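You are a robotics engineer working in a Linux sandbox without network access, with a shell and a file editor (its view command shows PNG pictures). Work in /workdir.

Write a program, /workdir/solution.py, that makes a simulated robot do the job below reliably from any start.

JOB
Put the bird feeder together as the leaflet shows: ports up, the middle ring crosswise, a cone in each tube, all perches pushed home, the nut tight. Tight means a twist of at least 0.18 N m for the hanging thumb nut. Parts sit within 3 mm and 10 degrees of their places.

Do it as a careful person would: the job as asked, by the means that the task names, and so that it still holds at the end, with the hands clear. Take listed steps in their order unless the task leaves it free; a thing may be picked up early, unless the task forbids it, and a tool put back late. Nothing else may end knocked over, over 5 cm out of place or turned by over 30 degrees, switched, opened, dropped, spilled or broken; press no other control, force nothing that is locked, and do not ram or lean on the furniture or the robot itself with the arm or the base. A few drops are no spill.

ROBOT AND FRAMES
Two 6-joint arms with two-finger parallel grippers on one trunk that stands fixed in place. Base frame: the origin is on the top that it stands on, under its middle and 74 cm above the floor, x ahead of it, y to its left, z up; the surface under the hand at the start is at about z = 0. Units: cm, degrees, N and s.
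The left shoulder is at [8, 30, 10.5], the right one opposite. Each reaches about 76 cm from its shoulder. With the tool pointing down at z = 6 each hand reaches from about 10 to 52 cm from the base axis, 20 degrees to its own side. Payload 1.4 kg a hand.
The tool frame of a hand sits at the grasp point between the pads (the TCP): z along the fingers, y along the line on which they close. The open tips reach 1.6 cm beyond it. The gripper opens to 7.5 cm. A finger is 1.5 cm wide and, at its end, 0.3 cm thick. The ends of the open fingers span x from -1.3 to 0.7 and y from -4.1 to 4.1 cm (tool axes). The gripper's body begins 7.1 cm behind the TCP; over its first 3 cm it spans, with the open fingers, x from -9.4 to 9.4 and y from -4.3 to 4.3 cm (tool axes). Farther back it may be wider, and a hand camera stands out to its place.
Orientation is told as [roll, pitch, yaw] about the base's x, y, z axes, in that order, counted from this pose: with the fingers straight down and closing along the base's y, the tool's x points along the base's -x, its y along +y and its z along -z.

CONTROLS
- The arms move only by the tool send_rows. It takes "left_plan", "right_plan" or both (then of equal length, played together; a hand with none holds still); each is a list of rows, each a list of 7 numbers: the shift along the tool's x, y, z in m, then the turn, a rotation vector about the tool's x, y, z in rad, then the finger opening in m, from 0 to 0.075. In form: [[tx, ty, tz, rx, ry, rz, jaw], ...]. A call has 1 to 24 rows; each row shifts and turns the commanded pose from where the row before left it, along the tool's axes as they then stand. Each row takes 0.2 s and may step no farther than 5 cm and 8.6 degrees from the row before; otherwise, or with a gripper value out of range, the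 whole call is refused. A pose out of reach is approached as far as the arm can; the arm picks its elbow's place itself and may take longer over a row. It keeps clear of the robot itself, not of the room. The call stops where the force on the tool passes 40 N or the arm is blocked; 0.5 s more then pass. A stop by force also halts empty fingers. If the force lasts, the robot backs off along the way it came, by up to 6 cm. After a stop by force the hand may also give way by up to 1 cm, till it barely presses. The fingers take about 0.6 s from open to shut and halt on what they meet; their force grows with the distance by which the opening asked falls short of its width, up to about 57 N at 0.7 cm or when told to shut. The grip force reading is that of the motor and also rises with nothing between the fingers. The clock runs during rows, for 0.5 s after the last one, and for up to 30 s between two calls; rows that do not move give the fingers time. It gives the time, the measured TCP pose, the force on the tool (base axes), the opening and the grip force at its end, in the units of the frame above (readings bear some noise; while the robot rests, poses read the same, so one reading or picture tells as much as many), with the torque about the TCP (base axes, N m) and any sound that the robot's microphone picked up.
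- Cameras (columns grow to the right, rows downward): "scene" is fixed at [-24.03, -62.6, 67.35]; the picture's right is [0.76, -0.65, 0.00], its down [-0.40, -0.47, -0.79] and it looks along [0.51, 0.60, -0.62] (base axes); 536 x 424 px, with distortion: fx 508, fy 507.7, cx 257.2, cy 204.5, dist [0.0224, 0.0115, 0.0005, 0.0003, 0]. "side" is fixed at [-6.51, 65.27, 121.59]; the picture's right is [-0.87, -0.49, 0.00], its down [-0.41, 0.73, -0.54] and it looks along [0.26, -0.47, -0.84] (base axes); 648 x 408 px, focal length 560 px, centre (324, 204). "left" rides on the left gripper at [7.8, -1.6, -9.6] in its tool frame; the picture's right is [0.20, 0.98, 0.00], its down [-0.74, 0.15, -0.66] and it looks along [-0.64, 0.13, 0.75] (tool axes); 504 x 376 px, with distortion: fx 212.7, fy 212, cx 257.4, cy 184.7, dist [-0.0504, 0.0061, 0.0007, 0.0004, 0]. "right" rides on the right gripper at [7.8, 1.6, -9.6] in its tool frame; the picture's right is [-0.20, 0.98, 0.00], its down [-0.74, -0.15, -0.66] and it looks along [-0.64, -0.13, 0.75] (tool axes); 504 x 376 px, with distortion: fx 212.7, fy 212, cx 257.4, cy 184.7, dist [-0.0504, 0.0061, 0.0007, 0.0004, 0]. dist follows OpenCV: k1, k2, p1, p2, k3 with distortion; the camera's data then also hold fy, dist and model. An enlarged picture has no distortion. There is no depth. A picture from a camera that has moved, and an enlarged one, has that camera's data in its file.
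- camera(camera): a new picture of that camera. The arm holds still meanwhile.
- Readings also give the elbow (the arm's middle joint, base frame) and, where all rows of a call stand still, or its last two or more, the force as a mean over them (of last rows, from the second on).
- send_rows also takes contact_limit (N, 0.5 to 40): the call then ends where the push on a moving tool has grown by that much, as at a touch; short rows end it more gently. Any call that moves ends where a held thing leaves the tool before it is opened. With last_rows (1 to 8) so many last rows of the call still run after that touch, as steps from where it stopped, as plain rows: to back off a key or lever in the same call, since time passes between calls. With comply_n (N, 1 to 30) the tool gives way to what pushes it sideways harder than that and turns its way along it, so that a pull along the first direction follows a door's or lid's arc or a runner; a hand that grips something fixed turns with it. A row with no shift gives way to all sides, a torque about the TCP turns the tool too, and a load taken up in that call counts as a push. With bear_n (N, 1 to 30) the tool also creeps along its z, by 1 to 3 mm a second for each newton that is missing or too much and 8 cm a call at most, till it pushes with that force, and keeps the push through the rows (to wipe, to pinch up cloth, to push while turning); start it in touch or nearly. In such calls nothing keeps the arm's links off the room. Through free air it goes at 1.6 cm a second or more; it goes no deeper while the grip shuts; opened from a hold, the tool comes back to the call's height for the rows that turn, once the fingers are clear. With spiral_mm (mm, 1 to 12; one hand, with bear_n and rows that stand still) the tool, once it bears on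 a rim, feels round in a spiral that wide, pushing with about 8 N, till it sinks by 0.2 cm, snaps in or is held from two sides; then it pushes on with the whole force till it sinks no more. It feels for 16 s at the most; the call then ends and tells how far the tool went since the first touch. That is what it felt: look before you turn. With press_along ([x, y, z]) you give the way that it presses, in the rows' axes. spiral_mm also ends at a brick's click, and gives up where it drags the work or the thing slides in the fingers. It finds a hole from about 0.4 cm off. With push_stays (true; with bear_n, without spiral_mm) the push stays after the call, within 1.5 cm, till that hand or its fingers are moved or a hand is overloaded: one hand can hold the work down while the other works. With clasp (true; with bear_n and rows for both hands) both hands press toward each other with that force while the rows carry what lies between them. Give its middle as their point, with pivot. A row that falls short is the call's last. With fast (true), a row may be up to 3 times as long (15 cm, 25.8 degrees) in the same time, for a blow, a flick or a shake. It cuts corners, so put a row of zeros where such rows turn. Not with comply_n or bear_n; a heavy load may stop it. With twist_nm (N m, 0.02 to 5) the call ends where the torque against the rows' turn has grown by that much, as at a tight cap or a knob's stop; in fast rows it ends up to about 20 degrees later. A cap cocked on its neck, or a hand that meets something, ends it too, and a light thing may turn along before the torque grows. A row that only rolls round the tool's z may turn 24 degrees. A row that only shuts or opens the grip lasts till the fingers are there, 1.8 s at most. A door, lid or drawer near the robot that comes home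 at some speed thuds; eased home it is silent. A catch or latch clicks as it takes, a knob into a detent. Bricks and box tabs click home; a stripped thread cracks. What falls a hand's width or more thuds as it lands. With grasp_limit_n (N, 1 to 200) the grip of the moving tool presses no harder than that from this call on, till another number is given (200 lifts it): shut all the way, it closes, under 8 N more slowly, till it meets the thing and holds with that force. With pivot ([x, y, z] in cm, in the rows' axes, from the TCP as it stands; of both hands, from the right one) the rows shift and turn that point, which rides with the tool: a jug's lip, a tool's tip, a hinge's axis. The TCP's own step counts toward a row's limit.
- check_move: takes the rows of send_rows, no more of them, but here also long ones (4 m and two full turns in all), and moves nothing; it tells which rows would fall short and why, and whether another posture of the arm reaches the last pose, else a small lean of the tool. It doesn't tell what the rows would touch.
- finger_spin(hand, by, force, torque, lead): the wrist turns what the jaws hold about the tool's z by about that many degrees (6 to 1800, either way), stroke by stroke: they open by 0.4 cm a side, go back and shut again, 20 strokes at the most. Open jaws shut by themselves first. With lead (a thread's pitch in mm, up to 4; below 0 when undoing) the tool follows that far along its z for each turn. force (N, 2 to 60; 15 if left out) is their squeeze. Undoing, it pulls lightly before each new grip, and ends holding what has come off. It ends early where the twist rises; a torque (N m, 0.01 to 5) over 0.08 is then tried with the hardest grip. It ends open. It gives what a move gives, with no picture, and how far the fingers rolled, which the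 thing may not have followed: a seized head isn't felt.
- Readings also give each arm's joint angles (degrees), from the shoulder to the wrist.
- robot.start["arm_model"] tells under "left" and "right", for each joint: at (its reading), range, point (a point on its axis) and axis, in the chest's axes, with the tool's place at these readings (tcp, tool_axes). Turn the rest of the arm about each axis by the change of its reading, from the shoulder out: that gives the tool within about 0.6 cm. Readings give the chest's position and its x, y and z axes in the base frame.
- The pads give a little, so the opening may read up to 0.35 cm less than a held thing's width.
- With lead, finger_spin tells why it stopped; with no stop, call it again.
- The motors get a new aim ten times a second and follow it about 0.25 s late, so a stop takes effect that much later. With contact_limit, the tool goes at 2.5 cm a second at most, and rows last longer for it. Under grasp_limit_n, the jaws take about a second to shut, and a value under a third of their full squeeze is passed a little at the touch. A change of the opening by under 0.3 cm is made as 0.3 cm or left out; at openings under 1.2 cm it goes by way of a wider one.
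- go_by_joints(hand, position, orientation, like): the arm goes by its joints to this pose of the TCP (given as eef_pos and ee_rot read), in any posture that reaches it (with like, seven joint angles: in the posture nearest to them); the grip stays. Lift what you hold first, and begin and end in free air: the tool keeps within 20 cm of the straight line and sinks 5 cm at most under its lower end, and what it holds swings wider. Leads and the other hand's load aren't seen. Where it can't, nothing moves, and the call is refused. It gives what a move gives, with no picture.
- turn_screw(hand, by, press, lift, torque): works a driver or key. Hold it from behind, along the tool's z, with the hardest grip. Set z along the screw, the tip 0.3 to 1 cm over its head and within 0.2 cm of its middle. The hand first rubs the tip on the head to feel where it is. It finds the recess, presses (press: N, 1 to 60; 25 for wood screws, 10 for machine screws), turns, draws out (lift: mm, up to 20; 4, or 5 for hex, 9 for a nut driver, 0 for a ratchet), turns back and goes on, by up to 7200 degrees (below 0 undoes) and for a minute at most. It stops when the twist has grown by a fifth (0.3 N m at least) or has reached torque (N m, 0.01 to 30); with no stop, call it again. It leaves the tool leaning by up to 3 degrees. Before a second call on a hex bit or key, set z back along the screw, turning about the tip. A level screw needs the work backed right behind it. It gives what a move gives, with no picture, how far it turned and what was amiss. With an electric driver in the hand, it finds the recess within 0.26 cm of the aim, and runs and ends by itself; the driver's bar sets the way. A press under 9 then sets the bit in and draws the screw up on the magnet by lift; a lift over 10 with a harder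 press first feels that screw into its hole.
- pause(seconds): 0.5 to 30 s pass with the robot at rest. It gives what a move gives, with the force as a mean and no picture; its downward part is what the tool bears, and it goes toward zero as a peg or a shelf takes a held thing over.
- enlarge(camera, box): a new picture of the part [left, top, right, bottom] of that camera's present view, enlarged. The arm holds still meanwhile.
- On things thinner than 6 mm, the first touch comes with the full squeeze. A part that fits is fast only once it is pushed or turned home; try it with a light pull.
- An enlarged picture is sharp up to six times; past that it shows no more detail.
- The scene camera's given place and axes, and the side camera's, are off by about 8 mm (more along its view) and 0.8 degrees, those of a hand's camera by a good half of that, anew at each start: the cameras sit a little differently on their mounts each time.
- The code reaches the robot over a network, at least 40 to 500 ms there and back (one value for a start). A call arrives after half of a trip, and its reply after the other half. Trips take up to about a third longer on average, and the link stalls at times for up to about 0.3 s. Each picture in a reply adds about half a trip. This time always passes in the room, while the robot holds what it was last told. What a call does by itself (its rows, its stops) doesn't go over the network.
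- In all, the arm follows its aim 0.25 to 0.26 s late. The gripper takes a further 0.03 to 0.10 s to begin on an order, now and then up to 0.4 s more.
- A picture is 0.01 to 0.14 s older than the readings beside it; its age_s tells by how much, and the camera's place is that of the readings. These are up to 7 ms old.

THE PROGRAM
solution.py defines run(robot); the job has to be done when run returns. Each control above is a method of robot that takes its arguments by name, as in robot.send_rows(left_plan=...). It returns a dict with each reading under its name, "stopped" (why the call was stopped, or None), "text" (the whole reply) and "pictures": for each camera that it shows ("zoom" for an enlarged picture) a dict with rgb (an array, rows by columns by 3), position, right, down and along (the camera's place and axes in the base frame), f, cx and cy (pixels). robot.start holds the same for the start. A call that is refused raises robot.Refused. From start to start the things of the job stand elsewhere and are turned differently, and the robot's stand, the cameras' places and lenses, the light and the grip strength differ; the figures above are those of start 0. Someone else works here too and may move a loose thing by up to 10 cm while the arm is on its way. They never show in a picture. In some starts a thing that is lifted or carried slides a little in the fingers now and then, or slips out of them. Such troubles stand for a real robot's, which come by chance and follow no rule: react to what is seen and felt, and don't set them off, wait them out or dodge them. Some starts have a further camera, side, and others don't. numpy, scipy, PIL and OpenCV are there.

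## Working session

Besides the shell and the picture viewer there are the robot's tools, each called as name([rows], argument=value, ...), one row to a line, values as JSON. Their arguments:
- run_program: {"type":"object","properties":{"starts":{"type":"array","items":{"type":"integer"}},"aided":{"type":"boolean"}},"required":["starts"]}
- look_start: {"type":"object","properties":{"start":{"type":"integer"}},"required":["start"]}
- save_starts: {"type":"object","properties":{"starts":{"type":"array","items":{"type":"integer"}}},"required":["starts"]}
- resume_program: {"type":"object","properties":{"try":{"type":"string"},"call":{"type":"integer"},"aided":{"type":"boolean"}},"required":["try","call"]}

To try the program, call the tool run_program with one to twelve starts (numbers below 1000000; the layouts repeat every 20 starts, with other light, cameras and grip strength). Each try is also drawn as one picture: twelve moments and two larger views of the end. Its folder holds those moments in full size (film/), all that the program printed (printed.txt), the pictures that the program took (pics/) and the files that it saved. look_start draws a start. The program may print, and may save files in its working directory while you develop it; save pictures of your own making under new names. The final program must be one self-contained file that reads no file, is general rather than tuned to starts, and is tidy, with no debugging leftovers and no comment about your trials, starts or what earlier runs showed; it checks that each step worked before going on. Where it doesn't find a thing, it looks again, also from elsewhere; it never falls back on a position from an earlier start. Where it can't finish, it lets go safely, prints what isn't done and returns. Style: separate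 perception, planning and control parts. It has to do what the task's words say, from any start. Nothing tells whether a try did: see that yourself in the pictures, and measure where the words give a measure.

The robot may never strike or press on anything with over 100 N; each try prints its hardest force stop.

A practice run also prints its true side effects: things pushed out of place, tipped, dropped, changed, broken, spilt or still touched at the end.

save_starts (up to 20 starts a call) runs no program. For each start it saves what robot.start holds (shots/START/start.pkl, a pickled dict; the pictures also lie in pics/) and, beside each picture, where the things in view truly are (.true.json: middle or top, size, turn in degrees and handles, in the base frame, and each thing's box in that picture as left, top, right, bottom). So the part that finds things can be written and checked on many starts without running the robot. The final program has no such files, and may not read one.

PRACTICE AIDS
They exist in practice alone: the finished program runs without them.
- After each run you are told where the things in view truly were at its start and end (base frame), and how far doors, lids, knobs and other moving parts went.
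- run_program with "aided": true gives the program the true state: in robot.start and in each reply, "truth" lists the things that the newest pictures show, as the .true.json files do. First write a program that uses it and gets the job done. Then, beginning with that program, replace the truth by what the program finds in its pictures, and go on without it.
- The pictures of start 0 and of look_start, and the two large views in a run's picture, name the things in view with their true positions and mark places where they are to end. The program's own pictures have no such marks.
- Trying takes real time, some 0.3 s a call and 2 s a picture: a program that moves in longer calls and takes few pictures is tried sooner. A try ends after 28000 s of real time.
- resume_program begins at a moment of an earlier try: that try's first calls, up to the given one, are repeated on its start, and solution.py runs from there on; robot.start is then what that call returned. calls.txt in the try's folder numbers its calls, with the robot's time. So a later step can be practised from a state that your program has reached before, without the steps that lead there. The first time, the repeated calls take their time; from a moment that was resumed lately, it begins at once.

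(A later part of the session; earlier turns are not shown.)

```bash
cd /workdir && cat src/50_space.py src/55_plan.py
```

```text
# ======================================================================================
# Planning: free space and paths
# ======================================================================================

def balls(points, radius):
    spheres = np.full((np.size(points) // 3, 4), float(radius))
    spheres[:, :3] = points
    return spheres


def rod_of_balls(start, end, count, radius):
    return balls(start + np.arange(count)[:, None] / (count - 1) * (end - start), radius)


FINGER_BALLS = balls(np.r_[FINGERS[1].marks[::5], FINGERS[1].sample(30)], 0.15)
PALM_BALLS = np.r_[
    balls(np.linspace((-8.9, -3.8, -6.7), (-8.9, 3.8, -6.7), 13), 0.5),
    balls(list(itertools.product((-7.9, -4.4, -0.9), (-2.8, 0, 2.8), [-8.0])), 1.8),
    balls(np.linspace((-4.4, 0, -11), (-4.4, 0, -18), 3), 3.2),
    balls([(-8, 0, -10.5)], 1.8)]
PLATE = np.array(list(itertools.product((-2, 2), (-9, -6, 6, 9), [-5.8])))


class Body:
    """An arm in one posture, as balls: where it truly is, or where its motors' readings put it."""

    def __init__(self, arm, q, opening=OPEN, told=False):
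        links = arm.motors.links(q - arm.offsets) if told else arm.chain.links(q)
        self.tool, (foot, shoulder, elbow, wrist, cross, _), axes = links
        camera = arm.mount[:3, 3]
        finger = FINGER_BALLS + [0, opening / 2, 0, 0]
        gripper = np.vstack([finger, finger * [1, -1, 1, 1], PALM_BALLS, balls(camera, 1.6),
                             balls(camera - (0.4, 0, 1.6), 1.9), rod_of_balls((-1, 0, -11.7), camera, 6, 0.7)])
        gripper[:, :3] = transform(self.tool, gripper[:, :3])
        motor = ((cross - wrist) @ axes[4]) * axes[4]
        self.fingers = gripper[:2 * len(finger)]
        self.hand = np.vstack([self.fingers[::5], gripper[2 * len(finger):], balls(wrist, 5),
                               rod_of_balls(cross + 0.2 * motor, cross + 0.8 * motor, 2, 3.9)])
        self.moving = np.vstack([self.hand, balls(elbow, 6), rod_of_balls(elbow + 3 * Z, wrist, 8, 5)])
        self.upper = np.vstack([balls(foot + PLATE, 2), balls([foot - 2 * Z, shoulder - 1.6 * Z], 5.6),
                                rod_of_balls(shoulder, elbow, 10, 4.6)])
        self.all = np.vstack([self.moving, self.upper])


def gap_between(first, second):
    return (cdist(first[:, :3], second[:, :3]) - first[:, 3:] - second[:, 3]).min()


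def arms_gap(arm, q, other_q):
    """How far two arms are apart, in truth and by the readings that the robot itself goes by."""
    return min(gap_between(Body(arm, q, arm.opening, told).all,
                           Body(arm.partner, other_q, arm.partner.opening, told).all) for told in (False, True))


TRUNK_BALLS = np.r_[balls(np.linspace((0, 0, 8), (0, 0, 60), 20), 3), balls((0, 0, 2), 6.5)]
LEVERS = np.array([45, 45, 40, 28, 22, 13])     # about how far a joint moves the hand, per radian
FAR = 5.0


def travel(start, goal):
    return norm((goal - start) * LEVERS)


def screened(points, eye, spheres):
    """Which of the points the balls hide from the eye."""
    rays, centres = points - eye, spheres[:, :3] - eye
    along = np.clip(unit(rays) @ centres.T, 0, norm(rays, axis=1, keepdims=True))
    return np.any(np.sum(centres ** 2, 1) - 2 * along * (unit(rays) @ centres.T) + along ** 2 < spheres[:, 3] ** 2, 1)


class Space:
    """The room that one arm has among the things, and beside the other arm in the given postures."""

    def __init__(self, arm, scene, without=(), partner=None):
        self.arm, self.scene, other = arm, scene, arm.partner
        parts = [part for part in scene.parts if part not in without]
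        carriers = (None, other) if partner is None else (None,)
        self.things = cKDTree(np.concatenate([scene.fixtures] + [part.points for part in parts
                                                                 if part.carrier in carriers]))
        self.robot = [np.concatenate([TRUNK_BALLS] + [Body(other, q, other.opening, told).all
                                                      for q in ([other.q] if partner is None else partner)])
                      for told in (False, True)]
        self.load = np.concatenate([np.zeros((0, 3))] + [transform(part.pose, part.kind.points)
                                                         for part in parts if part.carrier is arm])

    def gap(self, spheres):
        """How far the balls are from all things, up to FAR."""
        return self.things.query(spheres[:, :3], distance_upper_bound=2 * FAR + 1)[0] - spheres[:, 3]

    def clearance(self, q, opening=None):
        opening = self.arm.opening if opening is None else opening
        body = Body(self.arm, q, opening)
        load = balls(transform(body.tool, self.load[::3]), 0.1)
        own = min(gap_between(np.vstack([body.hand, load]), body.upper),
                  gap_between(np.vstack([body.moving, load]), self.robot[False]))
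        if own < FAR + 2:
            told = Body(self.arm, q, opening, True)
            own = min(own + 0.5, gap_between(told.hand, told.upper), gap_between(told.moving, self.robot[True]))
        moving = np.vstack([body.moving, body.fingers, load, body.upper[-6:]])
        floor = moving[:, 2] - moving[:, 3] + 0.3
        floor -= self.scene.level(moving) if floor.min() < FAR else 0
        return min(FAR, own - 0.6, floor.min(), self.gap(moving).min())

    def advance(self, start, goal, needs):
        """The last posture on the straight way to the goal that keeps the clearance needs(q)."""
        way, gone, last = max(travel(start, goal), 1e-6), 0, start
        while last is not goal:
            q = start + (goal - start) * gone / way if gone < way else goal
            spare = self.clearance(q) - needs(q)
            if spare < 0:
                break
            last, gone = q, gone + 0.6 + 0.8 * spare
        return last

    def route(self, start, goal, margin):
        """Joint waypoints of a free way to the goal, or None. Grows a tree from either end."""
        ends = [(q, self.clearance(q) - 0.3) for q in (start, goal)]

        def needs(q):
            return min(margin, *(gap + 0.04 * margin * travel(end, q) for end, gap in ends))

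        if self.advance(start, goal, needs) is goal:
            return [goal]
        chain, trees = self.arm.chain, [[[start]], [[goal]]]
        for attempt in range(700):
            spot = start + (goal - start) * CHANCE.random()
            spot += CHANCE.normal(size=6) * CHANCE.uniform(2, min(8 + attempt / 6, 35)) / LEVERS
            spot, branches = np.clip(spot, chain.low + 0.05, chain.high - 0.05), {}
            for k in (attempt % 2, 1 - attempt % 2):
                branch = min(trees[k], key=lambda way: travel(way[-1], spot))
                end = self.advance(branch[-1], spot, needs)
                branches[k] = branch + [end if end is spot else 0.2 * branch[-1] + 0.8 * end]
                if end is not spot and travel(branch[-1], end) < 1.5:
                    break
                trees[k].append(branches[k])
                spot = branches[k][-1]
            if len(branches) == 2 and branches[0][-1] is branches[1][-1]:
                return self.shortened(branches[0] + branches[1][-2::-1], needs)[1:]
        return None

    def shortened(self, way, needs):
        """Cuts the corners of a way, and leaves out the waypoints that aren't needed."""
        for _ in range(12 * len(way)):
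            if len(way) < 3:
                break
            k = CHANCE.integers(1, len(way) - 1)
            before, after = way[k - 1], way[k + 1]
            inner = CHANCE.dirichlet((1, 4, 1)) @ way[k - 1:k + 2]
            if self.advance(before, after, needs) is after:
                del way[k]
            elif self.advance(inner, after, needs) is after and self.advance(inner, before, needs) is before:
                way[k] = inner
        return way

    def comfort(self, tool, opening=None, clearance=0.0):
        """From 0 to 1, how far a pose is from joint limits and from touching; 0 if it won't do."""
        q = self.arm.chain.reach(tool)
        if q is None:
            return 0
        room = self.clearance(q, opening) - clearance
        return 0 if room < 0 else min(0.4 + 0.5 * room, 1) * np.clip(0.3 + self.arm.chain.ease(q) / 25, 0.1, 1)


# ======================================================================================
# Planning: where to look from, how to grasp, where to work
# ======================================================================================

SIGHT = np.array([1.8, 0, 3.0])         # the camera has a free view through this point of the tool
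HOVER = shift(4.5 * Z)
CHANCE = np.random.default_rng(0)


def climb(merit, low, high, draws=1000, steps=120):
    """The values in these bounds with the highest merit found; None if none has any."""
    starts = CHANCE.uniform(low, high, (draws, len(low)))
    peaks = []
    for best, values in sorted(((merit(values), values) for values in starts), key=lambda peak: -peak[0])[:4]:
        for size in np.geomspace(0.06, 0.01, steps):
            step = np.clip(values + CHANCE.normal(0, size * np.subtract(high, low)), low, high)
            best, values = max((best, values), (merit(step), step), key=lambda peak: peak[0])
        peaks.append((best, values))
    best, values = max(peaks, key=lambda peak: peak[0])
    print("   climb", merit.__qualname__.split(".")[0], np.array([peak[0] for peak in peaks]), values.round())  # DEV
    return values if best > 0 else None


def aimed(arm, target, aside, tilt, lean, roll, distance):
    """A pose of the hand from which its camera looks at the target."""
    eye = arm.camera[:3, 3]
    return (hand_pose(target, heading(target - arm.foot) + aside, tilt) @ turn(X, lean) @ turn(Z, roll)
            @ shift(-eye - distance * unit(SIGHT - eye)))


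def detail(view, points):
    """From 0 to 1, how well a view shows each of these points of the table."""
    rays = view.eye - points
    free = read_pixels(view.free, view.project(points)[None])[0] * (-rays @ view.pose[:3, 2] > 1)
    return free * np.minimum(1, np.maximum(unit(rays)[:, 2], points[:, 2] > 8) * 900 / np.sum(rays ** 2, 1))


def survey_postures(space, points, count, tilts=(-25, 30), clearance=3.5):
    """Postures whose views between them show the points several times over."""
    arm, options = space.arm, []
    for _ in range(6000):
        tool = aimed(arm, CHANCE.choice(points), *CHANCE.uniform((-180, tilts[0], -30, 0, 23), (180, tilts[1], 30, 0, 34)))
        if len(options) < 10 * count + 20 and space.comfort(tool, clearance=clearance) > 0.45:
            options.append((arm.chain.reach(tool), detail(arm.prospect(tool), points)))
    wanted, chosen = np.ones(len(points)), []
    while options and len(chosen) < count:
        q, shown = options.pop(np.argmax([wanted @ shown for _, shown in options]))
        wanted *= 1 - 0.5 * shown
        chosen.append(q)
    return chosen


def tour(start, postures):
    """The postures in an order that keeps the way short."""
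    order, left = [start], list(postures)
    while left:
        order.append(left.pop(np.argmin([travel(order[-1], q) for q in left])))
    return order[1:]


def grasp_at(point, azimuth, tilt):
    """The hand with its finger tips either side of the point."""
    return hand_pose(point, azimuth, tilt) @ shift((-np.clip(tilt / 75, -0.5, 0.56), 0, -1.58))


def grasp_of(kind, azimuth, tilt, foot=(0, 0, 0)):
    """The hand that holds such a part upright with its foot there."""
    return grasp_at(foot + kind.grip * Z + kind.bite * direction(azimuth), azimuth, tilt)


def opening_for(kind):
    return min(OPEN, kind.width + 1.8)


def crossing(scene, arm, spot):
    """By how many degrees the arm has to swing past the base to get there."""
    inward = -np.sign(arm.foot[1])
    return max(0, inward * (heading(spot - arm.foot) - heading(scene.base.middle - arm.foot)))


def ease_of(space, tool, opening):
    """How comfortable it is to come down to a pose from above."""
    ease = space.comfort(tool, opening, 0.2)
    ease = ease and min(ease, *(space.comfort(shift(height * Z) @ tool, opening, 0.2)
                                for height in (1.5, 3, HOVER[2, 3])))
    return ease / (1 + crossing(space.scene, space.arm, tool[:3, 3]) / 20)


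def meeting(scene, ring, perch, side):
    """Poses of the ring and of the perch in its socket's mouth that suit both arms."""
    arms = holder, pusher = ring.carrier, perch.carrier
    spaces = [Space(arm, scene, partner=[]) for arm in arms]
    mouth = socket_pose(side, 0)
    across = heading((inverse(ring.pose @ mouth))[:3, 1]) - heading(inverse(perch.pose)[:3, 2])

    def poses(values):
        *spot, aside, tilt, roll, twist = values
        place = hand_pose(spot, heading(spot - holder.foot) + aside, tilt) @ turn(Z, roll) @ ring.pose
        return place, mouth @ turn(Z, across + twist)

    def merit(values):
        place, seat = poses(values)
        tools = [place @ inverse(ring.pose)] + [place @ seat @ shift(out * Z) @ inverse(perch.pose) for out in (-1.8, 4)]
        postures, ease = [], 1
        for arm, tool in zip((holder, pusher, pusher), tools):
            postures.append(arm.chain.reach(tool, -20))
            if postures[-1] is None:
                return -9
            ease = min(ease, arm.chain.ease(postures[-1]) / 26)
        if ease < 0.3:
            return ease - 5
        gap = arms_gap(holder, *postures[:2])
        room = min(spaces[0].clearance(postures[0]), spaces[1].clearance(postures[1]),
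                   spaces[1].clearance(postures[2]) + 1)
        if min(gap - 0.8, room - 1.5) < 0:
            return min(gap - 0.8, room - 1.5) / 5
        off_base = norm(((place @ seat)[:3, 3] - scene.base.middle)[:2])
        return (ease + min(gap / 2, 1) + room / FAR + 0.3 * min(off_base / 14, 1) - 2.3
                - 0.004 * sum(crossing(scene, arm, values[:3]) for arm in arms)
                - 0.01 * values[2] - 0.5 * np.sin(np.radians(values[6])) ** 2)

    values = climb(merit, (12, -28, 6, -80, 0, -150, -90), (48, 28, 35, 80, 90, 150, 270), 2500)
    if values is None:
        raise Trouble("no room to bring a perch to its ring")
    return poses(values)


def lookout(space, points, distances, liking=lambda eye: 1, blinds=()):
    """A posture from which the camera sees all the points, the present one if that will do."""
    arm = space.arm

    def worth(tool):
        q, view = arm.chain.reach(tool), arm.prospect(tool)
        if q is None:
            return -9
        seen = view.shows(view.project(points), 15) & unhidden(points, view, [*view.blinds, *blinds])
        lack = np.mean(~seen) + max(0, 1 - space.clearance(q, OPEN) / 2.5) + max(0, 1 - arm.chain.ease(q) / 8)
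        return liking(view.eye) - 0.3 - (1 + 3 * lack if lack else 0)

    def pose(values):
        return aimed(arm, points.mean(0) + values[:3], *values[3:])

    if worth(arm.goal) > 0.5 and norm(arm.prospect(arm.goal).eye - points.mean(0)) < distances[1] + 3:
        return arm.q_goal
    values = climb(lambda values: worth(pose(values)), (-8, -8, -10, -90, 0, -25, -40, distances[0]),
                   (8, 8, 10, 90, 85, 25, 40, distances[1]), 400, 60)
    return None if values is None else arm.chain.reach(pose(values))


def sidestep(space):
    """A posture near the present one that is well clear of everything."""
    arm = space.arm

    def merit(change):
        q = arm.q_goal + change
        spare = min(space.clearance(q) - 3, (arm.chain.ease(q) - 5) / 5, 1)
        return spare + (1 - travel(arm.q_goal, q) / 60 if spare > 0 else 0)

    change = climb(merit, [-0.8] * 6, [0.8] * 6, 150, 40)
    return arm.home if change is None else arm.q_goal + change


def top_grasps(part):
    """(liking, pose of the hand) for taking a part from above."""
    axis = part.place[:3, 2]
    if part.kind is PERCH:
        under = 0.6 if part.middle[2] > 1.5 else 0.25
        return [(1 - (abs(tilt + 12) + abs(lean)) / 100, shift(part.middle) @ turn(axis, lean)
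                 @ grasp_at(end * axis - under * Z, heading(end * axis), tilt))
                for end in (0.5, -0.5) for tilt in (0, -10, -20) for lean in range(-30, 31, 10)]
    foot, yaw = part.place[:3, 3], heading(part.place[:3, 0])
    if abs(axis[2]) < 0.9:
        return [(1 - (abs(tilt) + abs(lean)) / 100, shift(part.middle) @ turn(axis, lean)
                 @ grasp_at(0.3 * axis - 0.5 * Z, heading(end * axis), tilt))
                for end in (1, -1) for tilt in (0, 15, -15) for lean in range(-30, 31, 15)]
    if part.kind in RINGS:
        return [(1 - (abs(tilt) + abs(aside)) / 100, grasp_at(foot + 0.5 * Z, yaw + side + aside, tilt))
                for side in (0, 180) for aside in range(-45, 46, 15) for tilt in range(-30, 21, 10)]
    return [(1 - abs(tilt) / 150, grasp_at(foot + part.kind.grip * Z, azimuth, tilt))
            for azimuth in range(0, 360, 15) for tilt in range(-30, 31, 15)]


def threading_ways(scene, kind, seat):
    """(ease, arm, grasp, yaw of the part) for bringing a part down the rod to that pose."""
    foot, ways = scene.base.place[:3, 3], []
    for arm in scene.arms:
        space = Space(arm, scene, without=[scene.held_by(arm), scene.base], partner=[])
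        for tilt, azimuth in itertools.product(kind.tilts, range(-120, 121, 6)):
            ease = min(space.comfort(grasp_of(kind, azimuth, tilt, foot + height * Z), OPEN, 0.6)
                       for height in np.linspace(seat[2, 3], ROD_TOP + 2.5, 4))
            aside = wrapped(azimuth - heading(seat[:3, 0]), 180) if kind.period > 1 else 0
            if ease and abs(aside) < 58:
                ease *= 1 - (abs(aside) + abs(wrapped(azimuth - heading(foot - arm.foot)))) / 400
                ways.append((ease, arm, grasp_of(kind, aside, tilt), azimuth - aside))
    if not ways:
        raise Trouble(f"no hand can bring the {kind.name} down the rod")
    return sorted(ways, key=lambda way: -way[0])


def stroke_range(scene, arm, tilt, heights):
    """The azimuths, in clockwise order, through which a hand with that tilt can turn the nut."""
    space = Space(arm, scene, without=[scene.held_by(arm)], partner=[])
    spots = transform(scene.base.place, np.outer(heights, Z))

    def free(azimuth):
        postures = [arm.chain.reach(grasp_of(NUT, azimuth, tilt, spot)) for spot in spots]
        return all(q is not None and arm.chain.ease(q) > 8 and space.clearance(q, 4) > 0.3 for q in postures)

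    runs = [list(run) for is_free, run in itertools.groupby(range(150, -151, -3), free) if is_free]
    return max(runs, key=len, default=[0])


def holding(part, spot, yaw):
    """The pose of the hand that holds its part upright at the spot."""
    return shift(spot) @ turn(Z, yaw) @ inverse(part.pose)


def palm_gap(part):
    """How far the edge of the hand's body stays from the axis of the part that it holds."""
    axis = inverse(part.pose)
    return -transform(axis, PALM_EDGE)[:2] @ unit(axis[:2, 2])


def handiest(scene, parts, ways):
    """(arm, part, its pose, grasp, yaw on the rod) for taking up one of the parts in one of the ways.

    A part looks the same from several sides, so its pose may be told as turned. None if no way will do.
    """
    distinct = {}
    for ease, arm, grasp, yaw in ways:
        distinct.setdefault((arm, grasp.round(3).tobytes()), (ease, arm, grasp, yaw))
    options = []
    for part in parts:
        spaces = {arm: Space(arm, scene, without=[part], partner=[]) for arm in scene.arms}
        for angle in range(0, 360, max(part.kind.period, 10)):
            pose = part.place @ turn(Z, angle)
            options += [(ease * ease_of(spaces[arm], pose @ grasp, opening_for(part.kind)), arm, part, pose, grasp, yaw)
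                        for ease, arm, grasp, yaw in distinct.values()]
    best = max(options, key=lambda option: option[0])
    print("   handiest", best[1].name, round(best[0], 2), round(best[-1]))  # DEV
    return best[1:] if best[0] else None


def staging_place(scene, part, taker, grasp):
    """Where a held part can be set down so that an arm can take it up with that grasp, or None."""
    giver, opening = part.carrier, opening_for(part.kind)
    spaces = [Space(arm, scene, without=[part], partner=[]) for arm in (giver, taker)]
    corners, outline = np.concatenate(scene.trays), part.kind.points[::5]

    def place(values):
        spot = np.r_[values[:2], 0]
        azimuth = heading(spot - taker.foot) + values[2]
        return shift(spot + scene.level(spot[None]) * Z) @ turn(Z, azimuth - heading(grasp[:3, 2])) @ part.rest

    def turned(values):
        return place(values) @ turn(Z, values[3] // part.kind.period * part.kind.period)

    def merit(values):
        room = min(3, spaces[0].gap(balls(transform(place(values), outline), 0)).min())
        ease = ease_of(spaces[1], place(values) @ grasp, opening) if room > 1.2 else 0
        return ease and ease * room * ease_of(spaces[0], turned(values) @ inverse(part.pose), opening)

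    values = climb(merit, (*corners.min(0) - 3, -60, 0), (*corners.max(0) + 3, 60, 359), 3000, 40)
    return None if values is None else turned(values)


def spare_place(scene, part):
    """Where a held part can be set down out of the way."""
    arm, kind = part.carrier, part.kind
    space, corners = Space(arm, scene, without=[part], partner=[]), np.concatenate(scene.trays)
    if kind is PERCH:
        return part.origin
    lying = make_pose(part.origin[:3, :3], part.rest[:3, 3] * Z)

    def place(values):
        spot = np.r_[values[:2], 0]
        return shift(spot + scene.level(spot[None]) * Z) @ turn(Z, values[2]) @ lying

    def merit(values):
        room = min(FAR, space.gap(balls(transform(place(values), kind.points[::5]), 0)).min())
        ease = ease_of(space, place(values) @ inverse(part.pose), opening_for(kind)) if room > 1.2 else 0
        return ease * room / (1 + norm(values[:2] - part.middle[:2]) / 50)

    values = climb(merit, (*corners.min(0), 0), (*corners.max(0), 360), 2000, 40)
    if values is None:
        raise Trouble(f"no room to set the {kind.name} down")
    return place(values)
```

```bash
cd /workdir && cat src/60_arm.py src/70_work.py
```

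```text
# ======================================================================================
# Control: the arms
# ======================================================================================

MAX_ROWS = 24
FRICTION_LAG = np.radians([0.1, 0.1, 0.07, 0.25, 0.28, 0.3])
COMPLIANCE = 0.01 / np.array([350, 380, 380, 20, 20, 20])      # radians for each N cm
NO_PUSH = np.zeros(3), np.eye(4)
PACE = np.array([40, 40, 35, 30, 25, 25])                       # cm of way that a radian counts for


def eased(count):
    """Fractions of a move that start and end gently."""
    t = np.arange(1, count + 1) / count
    return t if count < 4 else 0.5 * t + 0.25 * (1 - np.cos(np.pi * t))


def take_picture(robot, camera, box):
    """A camera's view, or that box of it enlarged."""
    reply = robot.camera(camera=camera) if box is None else robot.enlarge(camera=camera, box=box)
    DEV.last = reply  # DEV
    return View(reply["pictures"][camera if box is None else "zoom"])


def play(paths, rest=0, **options):
    """Leads each arm through its true joint angles, then rests; tells if a wanted touch ended it."""
    aims = {arm: arm.aims_for(path, 3 if options.get("fast") else 1) for arm, path in paths.items()}
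    count = max(map(len, aims.values())) - 1 + rest
    aims = {arm: poses + poses[-1:] * (count + 1 - len(poses)) for arm, poses in aims.items()}
    lead = next(iter(aims))
    for first in range(0, count, MAX_ROWS):
        legs = {arm: poses[first:first + MAX_ROWS + 1] for arm, poses in aims.items()}
        plans = {arm.name + "_plan": arm.rows_for(leg) for arm, leg in legs.items()}
        try:
            reply = lead.robot.send_rows(**plans, **options)
        except lead.robot.Refused as refusal:
            for arm in legs:
                arm.q_goal = arm.q
            raise Trouble(f"a move was refused: {refusal}") from refusal
        lead.read(reply)
        lead.partner.read(reply)
        stop = reply["stopped"] or ("out of reach" if "out of reach" in reply["text"] else None)
        for arm, leg in legs.items():
            arm.aim = leg[-1]
            if stop:
                arm.halted(leg, reply["text"])
        DEV.move(lead, plans, options, reply)  # DEV
        if stop and "twist_nm" in options and ("torque" in stop or "twist" in stop):
            return True
        for arm in (lead, lead.partner):
            if stop and f"({arm.name} hand): the held thing left" in stop and arm.jaw < OPEN:
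                arm.set_jaw(OPEN)
        if stop:
            raise Trouble(f"the {lead.name} arm was stopped: {stop}")
    return False


class Arm:
    """Moves one arm in true poses, by way of what its motors have to read for them."""

    def __init__(self, robot, name):
        start = robot.start
        self.robot, self.name = robot, name
        self.motors = Chain(start["arm_model"][name], start["chest position"])
        self.chain = copy.copy(self.motors)
        self.offsets = np.zeros(6)
        self.partner = None
        self.read(start)
        self.aim = self.told            # the commanded pose, as the motors tell poses
        self.home = self.q_goal = self.q
        self.lead = np.zeros(6)         # how far the command runs ahead, against friction
        self.push = NO_PUSH             # the force that it exerts, and where on the tool
        self.jaw = OPEN
        self.lens = View(start["pictures"][name])
        self.camera = self.mount = inverse(self.told) @ self.lens.pose

    def read(self, reply):
        angles = Rotation.from_euler("xyz", reply[self.name + "_ee_rot"], degrees=True)
        self.told = make_pose(angles.as_matrix(), reply[self.name + "_eef_pos"]) @ FINGERS_DOWN
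        self.q_told = np.radians(reply[self.name + "_joint angles"])[JOINTS]
        self.q_told = self.joints_for(self.told)
        self.width = reply[self.name + "_gripper_width"]
        self.force = np.array(reply.get(self.name + "_mean force", reply[self.name + "_force"]))
        self.torque = np.array(reply[self.name + "_wrist_torque"])

    def joints_for(self, told):
        q = self.motors.solve(told, self.q_told)
        return self.q_told if q is None else q

    def true_joints(self, q_told):
        return q_told + self.offsets + self.motors.sag(q_told)

    def told_for(self, q):
        return self.motors.forward(q - self.offsets - self.motors.sag(q - self.offsets))

    @property
    def q(self):
        return self.true_joints(self.q_told)

    @property
    def place(self):
        return self.chain.forward(self.q)

    @property
    def goal(self):
        return self.chain.forward(self.q_goal)

    @property
    def calibrated(self):
        return self.offsets.any()

    @property
    def foot(self):
        return self.chain.points[0]

    @property
    def opening(self):
        return max(self.width, self.jaw)

    @property
    def lag(self):
        """How far something keeps the hand from its goal."""
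        return self.place[:3, 3] - self.goal[:3, 3]

    def grips(self, part):
        return self.jaw == 0 and -0.45 < self.width - part.kind.width < 0.35

    def adopt(self, offsets, camera, foot):
        """Takes on a calibration."""
        self.q_goal = self.q_goal + offsets - self.offsets
        self.offsets, self.camera = offsets, camera
        self.chain = copy.copy(self.motors)
        self.chain.low, self.chain.high = self.motors.low + offsets, self.motors.high + offsets
        self.chain.move(shift(foot))

    def prospect(self, tool, opening=OPEN):
        """The view, without a picture of its own, that the camera would have from that pose."""
        view = copy.copy(self.lens)
        view.pose, view.blinds = tool @ self.camera, hand_shapes(tool, opening)
        return view

    def look(self, points=None):
        """A picture of the hand's camera, enlarged to frame the points if there are any."""
        view = take_picture(self.robot, self.name, None if points is None else self.prospect(self.place).frame(points))
        view.q, view.hand, view.width = self.q_told, self.name, self.width
        self.locate(view)
        view.blinds += hand_shapes(self.partner.place, self.partner.width)
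        DEV.view(self, view, DEV.last)  # DEV
        return view

    def locate(self, view):
        tool = self.chain.forward(self.true_joints(view.q))
        view.pose, view.blinds = tool @ self.camera, hand_shapes(tool, view.width)

    def aims_for(self, path, stride):
        """The commanded poses, from the present one on, that lead through the joint angles."""
        aims, before, (force, rider) = [self.aim], self.q, self.push
        for q in path:
            share = np.clip((q - before) / np.radians(0.1), -1, 1)
            self.lead = self.lead * (1 - np.abs(share)) + FRICTION_LAG * share
            self.q_goal = before = q
            strain = COMPLIANCE * (force @ self.chain.jacobian(q, rider)[1][:3])
            step = difference(self.told_for(q + self.lead + strain), aims[-1])
            pieces = int(max(norm(step[:3]) / 4.8, norm(step[3:]) / np.radians(8.3)) / stride) + 1
            aims += [nudged(aims[-1], step * (k + 1) / pieces) for k in range(pieces)]
        return aims

    def rows_for(self, aims):
        steps = [inverse(a) @ b for a, b in zip(aims, aims[1:])]
        return [np.r_[step[:3, 3] / 100, rotation_vector(step[:3, :3]), self.jaw / 100].round(9).tolist()
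                for step in steps]

    def halted(self, leg, text):
        """Finds the commanded pose again after a stop on the way through these aims."""
        self.aim, self.q_goal = self.told, self.q
        self.lead, self.push = np.zeros(6), NO_PUSH
        if "on the row's line" in text:
            line = [nudged(a, t * difference(b, a)) for a, b in zip(leg, leg[1:])
                    for t in np.linspace(0, 1, 20)]
            self.aim = min(line, key=lambda aim: norm(difference(aim, self.told) / doubt(1, 10)))

    def sweep(self, waypoints, speed=22, rest=1):
        """Goes by the joints through the waypoints, at about that many cm a second."""
        path, q = [], self.q_goal
        for goal in waypoints:
            way = np.abs((goal - q) * PACE).max()
            path += [q + (goal - q) * t for t in eased(int(way / (0.2 * speed)) + 1)]
            q = goal
        return play({self: path}, rest)

    def path_through(self, poses):
        q, path = self.q_goal, []
        for pose in poses:
            solved = self.chain.solve(pose, q)
            q = q if solved is None else solved
            path.append(q)
        return path

    def line(self, goal, speed=8, rest=0, **options):
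        """Goes straight to a pose, at about that many cm a second."""
        start, step = self.goal, difference(goal, self.goal)
        count = int(max(norm(step[:3]), 20 * norm(step[3:])) / (0.2 * speed)) + 1
        return play({self: self.path_through(nudged(start, step * t) for t in eased(count))}, rest, **options)

    def swing(self, spot, degrees, speed=35, **options):
        """Goes round the vertical through the spot, at about that many degrees a second."""
        start = shift(-spot) @ self.goal
        poses = [shift(spot) @ turn(Z, degrees * t) @ start for t in eased(int(abs(degrees) / (0.2 * speed)) + 1)]
        return play({self: self.path_through(poses)}, **options)

    def trim(self):
        """After a move through free air: learns from how far the arm has ended off its goal."""
        miss = difference(self.told, self.told_for(self.q_goal))
        self.aim = nudged(self.aim, miss * np.repeat([0.4, 0.2], 3))
        return norm(miss[:3])

    def settle(self, goal, within=0.15, tries=3):
        """Goes straight to a pose in free air, and again while it ends too far off."""
        for _ in range(tries):
            self.line(goal, 6)
            if self.trim() < within:
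                break

    @contextmanager
    def backing_out(self):
        """Takes the hand straight back to where it is now if there is trouble."""
        start = self.goal
        try:
            yield
        except Trouble:
            self.push = self.partner.push = NO_PUSH
            with suppress(Trouble):
                self.line(start, 4)
            raise

    def exert(self, force, point):
        """From the next move on, the hand pushes with that force at that point."""
        self.push = force, shift(transform(inverse(self.goal), point))

    def bear_down(self, forces, point):
        """Presses down at the point with one of the forces after the other."""
        for force in forces:
            self.exert(-force * Z, point)
            play({self: [self.q_goal]})

    def set_jaw(self, opening, **options):
        self.jaw = min(OPEN, opening)
        return play({self: []}, 1, **options)


# ======================================================================================
# Control: looking round and handling things
# ======================================================================================

class Bench:
    """The two arms, what they know of the room, and the ways in which they keep that up to date."""

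    def __init__(self, robot):
        self.robot = robot
        self.arms = left, right = Arm(robot, "left"), Arm(robot, "right")
        left.partner, right.partner = right, left
        self.fixed = {name: View(picture) for name, picture in robot.start["pictures"].items()
                      if name in ("scene", "side")}
        self.scene = None
        self.leaflet = None             # points on the leaflet's board
        self.lost = list(KIT)           # the kinds of the loose parts whose places aren't known
        self.unfound = 0                # how many of them have been searched for in vain
        DEV.arms = self.arms  # DEV

    def make_way(self, arm, postures):
        """Takes the other arm aside if it is near any of these postures."""
        other = arm.partner
        if any(q is None for q in postures):
            raise Trouble(f"no fitting posture for the {arm.name} arm")
        if min(arms_gap(arm, q, other.q) for q in postures) < 2.5:
            self.go(other, sidestep(Space(other, self.scene, partner=[arm.q, *postures])), polite=False)

    def go(self, arm, q, polite=True):
        """Takes the arm to a posture through free air."""
        if q is None:
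            raise Trouble(f"no fitting posture for the {arm.name} arm")
        if polite:
            self.make_way(arm, [q])
        space = Space(arm, self.scene)
        way = space.route(arm.q_goal, q, 2.5) or space.route(arm.q_goal, q, 1.2)
        if way is None:
            raise Trouble(f"no free way for the {arm.name} arm")
        self.follow(arm, way)
        arm.trim()

    def follow(self, arm, way):
        """Goes through the waypoints, with an eye on the base where they lead near it."""
        rod = balls(transform(self.scene.base.place, np.linspace(0 * Z, ROD_TOP * Z, 8)), 0)
        for goal in way:
            start = arm.q_goal
            for end in np.linspace(start, goal, int(travel(start, goal) / 22) + 2)[1:]:
                hands = np.concatenate([Body(arm, mid).hand for mid in np.linspace(arm.q_goal, end, 3)])
                if gap_between(hands, rod) < (10 if arm.calibrated else 13) and travel(start, goal) > 1:
                    self.check_base()
                arm.sweep([end], rest=0)

    def check_base(self):
        """Makes sure that the base still stands where it did, if any camera can see it."""
        base = self.scene.base
        points = base.points[::40]
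        bodies = {arm: Body(arm, arm.q, arm.width).all for arm in self.arms}
        options = []
        riding = {arm: arm.prospect(arm.place, arm.width) for arm in self.arms if arm.calibrated}
        for camera, view in {**self.fixed, **riding}.items():
            spheres = np.concatenate([body for arm, body in bodies.items() if arm is not camera]
                                     + [balls(part.points[::4], 0.6) for part in self.scene.parts if part.carrier])
            seen = unhidden(points, view, view.blinds) & ~screened(points, view.eye, spheres)
            options.append((seen.mean() + 0.15 * (camera in self.arms), camera))
        share, camera = max(options, key=lambda option: option[0])
        if share > 0.5:
            around = np.concatenate([points + offset for offset in lattice(X, Y, 8, 8)])
            pose = base_shift(base, camera.look() if camera in self.arms else self.look_from(camera, around))
            if pose is not None:
                base.pose = pose
                raise Trouble("the base has been moved")
        else: DEV.notes.append(("shift", DEV.calls, "none", 0, 0, np.zeros(3)))  # DEV

    def look_from(self, name, points=None):
        """A picture of a fixed camera, enlarged to frame the points if there are any."""
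        view = take_picture(self.robot, name, None if points is None else self.fixed[name].frame(points))
        DEV.view(None, view, DEV.last)  # DEV
        return view

    def look_round(self, postures):
        """Views from those of each arm's postures that it can get to."""
        views = []
        for arm, wanted in postures.items():
            for q in tour(arm.q, wanted) + [arm.home]:
                space = Space(arm, self.scene)
                way = space.route(arm.q_goal, q, 3.5) if space.clearance(q) > 1 else None
                if way:
                    self.follow(arm, way)
                    play({arm: []}, 1)
                    views.append(arm.look())
        return views

    def table_points(self, arm):
        """Points of the table on this arm's side of the base."""
        points = TABLE[::12, ::12].reshape(-1, 3) + Z
        aside = (points[:, 1] - self.scene.base.place[1, 3]) * np.sign(arm.foot[1])
        return points[(aside > -8) & (aside < 52) & (points[:, 0] > 12) & (points[:, 0] < 52)
                      & (norm(points - arm.foot, axis=1) < 56)]

    def spot_base(self):
        """Roughly where the base stands. If need be the hands turn on the spot to look for it."""
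        for angle in (0, 35, -70):
            for arm in self.arms:
                arm.swing(arm.goal[:3, 3], angle)
            views = [self.look_from(name) for name in self.fixed]
            for arm in self.arms:
                views.append(arm.look())
                arm.lens.free = views[-1].free
            if (dish := spot_dish(views)) is not None:
                return dish
        raise Trouble("the base is nowhere to be seen")

    def survey(self):
        """Looks all over the table, calibrates the arms by it, and finds what stands there."""
        scene = self.scene = self.scene or Scene(self.arms, Part(BASE, shift(self.spot_base())))
        dish = scene.base.place[:3, 3]
        front = max(arm.motors.forward(arm.home)[0, 3] for arm in self.arms) + 13
        scene.fixtures = np.r_[(front, 0, 15) + lattice(Y, Z / 4, 70, 2),
                               (35, 0, 3.5) + lattice(X / 3, Y, 70, 2),
                               dish + Shape(lathe([(7, 0), (7, ROD_TOP), (0, ROD_TOP)])).sample(600)]
        rod = dish + np.outer((10, 18, 25), Z)
        spaces = [Space(arm, scene) for arm in self.arms]
        views = self.look_round({space.arm: survey_postures(space, self.table_points(space.arm), 12)
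                                 + survey_postures(space, rod, 3, (40, 65)) for space in spaces})
        self.check_base()
        pairs = match_views(views)
        for arm, calibration in zip(self.arms, calibrate_arms(self.arms, views, pairs)):
            arm.adopt(*calibration)
        self.reframe(np.eye(4), views)
        leaning = find_base(views, 2)
        scene.base.pose = shift(leaning[:3, 3] * (1, 1, 0))
        self.reframe(scene.base.pose @ turn(Z, heading(leaning[:3, 0])) @ inverse(leaning), views)
        self.leaflet = find_leaflet(triangulate(views, pairs))
        if self.leaflet is None:
            self.leaflet = (front, 0, 15) + lattice(Y, Z / 4, 70, 2)
        self.take_stock(views)

    def reframe(self, change, views):
        for arm in self.arms:
            arm.chain.move(change)
            for view in views:
                if view.hand == arm.name:
                    arm.locate(view)

    def take_stock(self, views):
        """Finds the trays and all loose parts anew."""
        scene = self.scene
        self.lost += [part.kind for part in scene.parts[1:]]
        scene.parts, scene.trays = [scene.base], find_trays(views)
        for anyhow, kind in itertools.product((False, True), dict.fromkeys([FULL_RING, HALF_RING] + KIT)):
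            rests = kind.rests if anyhow or kind is NUT else kind.rests[:1]
            for guess in seek(kind, rests, views, scene, self.lost.count(kind)) if kind in self.lost else ():
                scene.parts.append(Part(kind, guess.pose))
                self.lost.remove(kind)
        change = table_tilt(scene)
        self.reframe(change, views)
        for part in scene.parts:
            part.pose = scene.rested(part.kind, change @ part.pose)
        scene.fixtures = np.r_[self.leaflet, scene.tray_points()]
        self.unfound = len(self.lost)
        print("   lost", [kind.name for kind in self.lost])  # DEV

    def search(self):
        """Looks all over the table again."""
        for arm in self.arms:
            self.go(arm, arm.home)
        self.take_stock(self.look_round({arm: survey_postures(Space(arm, self.scene), self.table_points(arm), 12)
                                         for arm in self.arms}))

    def square_up(self):
        """Finds the base's place, and how its square rod is turned, from several sides."""
        base, whole, tops = self.scene.base, [], []
        for arm, aside in itertools.product(self.arms, (-20, 15)):
            marks = transform(base.place, np.outer((0, 12, ROD_TOP), Z))
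            wanted = direction(heading(arm.foot - marks[0]) + aside)
            q = lookout(Space(arm, self.scene), marks, (24, 32),
                        lambda eye: 1 - angle_between((eye - marks[0]) * (1, 1, 0), wanted) / 60)
            if q is not None:
                self.go(arm, q)
                self.check_base()
                whole.append(arm.look(base.surroundings(2)))
                tops.append(arm.look(transform(base.place, np.outer((14, 26), Z))))
        if len(whole) < 2:
            raise Trouble("the base can't be seen from two sides")
        guess = find_stack(base, whole, 3, 90)
        if guess.support < BASE.proof:
            raise Trouble("the base isn't where it was")
        rods = [Guess(BASE.shape, guess.pose @ turn(Z, yaw), doubt(0.1, [0.3, 0.3, 8]))
                for yaw in range(-45, 45, 15) if base.kind is BASE]
        for rod in rods:
            fit([rod], tops, 0.12)
        print("   yaw", guess.pose[:3, 3], round(guess.support, 2), [(round(heading(g.pose[:3, 0])), round(float(g.support), 2)) for g in rods])  # DEV
        best = max(rods, key=lambda rod: rod.support, default=guess)
        base.pose = shift(guess.pose[:3, 3] * (1, 1, 0)) @ turn(Z, heading(best.pose[:3, 0]))

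    def lose(self, part):
        self.scene.parts.remove(part)
        self.lost.append(part.kind)

    def views_of(self, arm, points, distances, liking, count=1):
        """Enlarged pictures of the points from up to so many different sides."""
        middle, views = points.mean(0), []

        def novelty(eye):
            return liking(eye) * (min([40] + [angle_between(eye - middle, view.eye - middle) for view in views]) / 40) ** 2

        for _ in range(count):
            q = lookout(Space(arm, self.scene), points, distances, novelty)
            if q is not None:
                self.go(arm, q)
                views.append(arm.look((points[:, None] + cube(2, 2)).reshape(-1, 3)))
        return views

    def inspect_nut(self, nut):
        """Takes a close look at how the nut lies."""
        for arm in sorted(self.arms, key=lambda arm: norm(arm.foot - nut.middle)):
            views = self.views_of(arm, nut.middle + lattice(X, Y, 2, 2), (17, 30),
                                  lambda eye: unit(eye - nut.middle)[2], 2)
            if views:
                guess = find_loose_nut(nut.middle * (1, 1, 0) + self.scene.level(nut.middle[None]) * Z, views)
                if guess.support > NUT.proof:
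                    nut.pose = guess.pose
                    return
        self.lose(nut)
        raise Trouble("the nut isn't where it was")

    def see_lying(self, arm, part):
        """Corrects the place of a part that lies before the arm's camera."""
        guess = find_lying(part, arm.look(part.surroundings(1.8)))
        if guess.support < part.kind.proof:
            self.lose(part)
            raise Trouble(f"the {part.kind.name} isn't where it was")
        part.place = guess.pose

    def see_held(self, part):
        """Corrects the place of a part in the fingers."""
        guess = find_held(part, part.carrier.look(part.surroundings(0.8)))
        if guess.support < part.kind.proof or not part.carrier.grips(part):
            raise Trouble(f"the {part.kind.name} doesn't sit in the fingers")
        part.place = guess.pose

    def grasp(self, arm, part):
        arm.set_jaw(0, grasp_limit_n=part.kind.squeeze)
        if not arm.grips(part):
            print("   width", arm.width)  # DEV
            arm.set_jaw(opening_for(part.kind))
            self.lose(part)
            raise Trouble(f"the fingers missed the {part.kind.name}")
        part.origin, part.pose, part.carrier = part.place, inverse(arm.place) @ part.place, arm
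        part.pose = shift(-transform(part.pose, part.kind.middle)[1] * Y) @ part.pose

    def take(self, arm, part, tool):
        """Picks a part up with the hand in that pose."""
        grasp = inverse(part.place) @ tool
        arm.jaw = OPEN
        self.make_way(arm, [arm.chain.reach(HOVER @ tool), arm.chain.reach(tool)])
        self.go(arm, arm.chain.reach(HOVER @ tool))
        self.see_lying(arm, part)
        tool = part.place @ grasp
        arm.jaw = opening_for(part.kind)
        arm.line(HOVER @ tool, rest=1)
        with arm.backing_out():
            arm.settle(tool, 0.12)
            self.grasp(arm, part)
            arm.line(HOVER @ tool, rest=1)
        self.see_held(part)

    def fetch(self, parts, arms):
        """Takes the handiest of these parts from above."""
        options = []
        for part, arm in itertools.product(parts, arms):
            space = Space(arm, self.scene, without=[part], partner=[])
            options += [(ease_of(space, tool, opening_for(part.kind)) * liking, arm, part, tool)
                        for liking, tool in top_grasps(part)]
        if not any(ease for ease, *_ in options):
            raise Trouble("no part that is needed next can be grasped")
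        _, arm, part, tool = max(options, key=lambda option: option[0])
        self.take(arm, part, tool)
        return part

    def let_go(self, part, way_out):
        """Opens the fingers and takes the hand off by that shift."""
        arm = part.carrier
        part.pose, part.carrier = part.place, None
        arm.set_jaw(opening_for(part.kind))
        arm.line(way_out @ arm.goal)
        arm.jaw = OPEN

    def put(self, part, place):
        """Sets a held part down."""
        arm, tool = part.carrier, place @ inverse(part.pose)
        self.make_way(arm, [arm.chain.reach(HOVER @ tool), arm.chain.reach(tool)])
        self.go(arm, arm.chain.reach(HOVER @ tool))
        with suppress(Trouble):
            self.see_held(part)
        arm.line(place @ inverse(part.pose), 5)
        self.let_go(part, HOVER)
        part.pose = place
```

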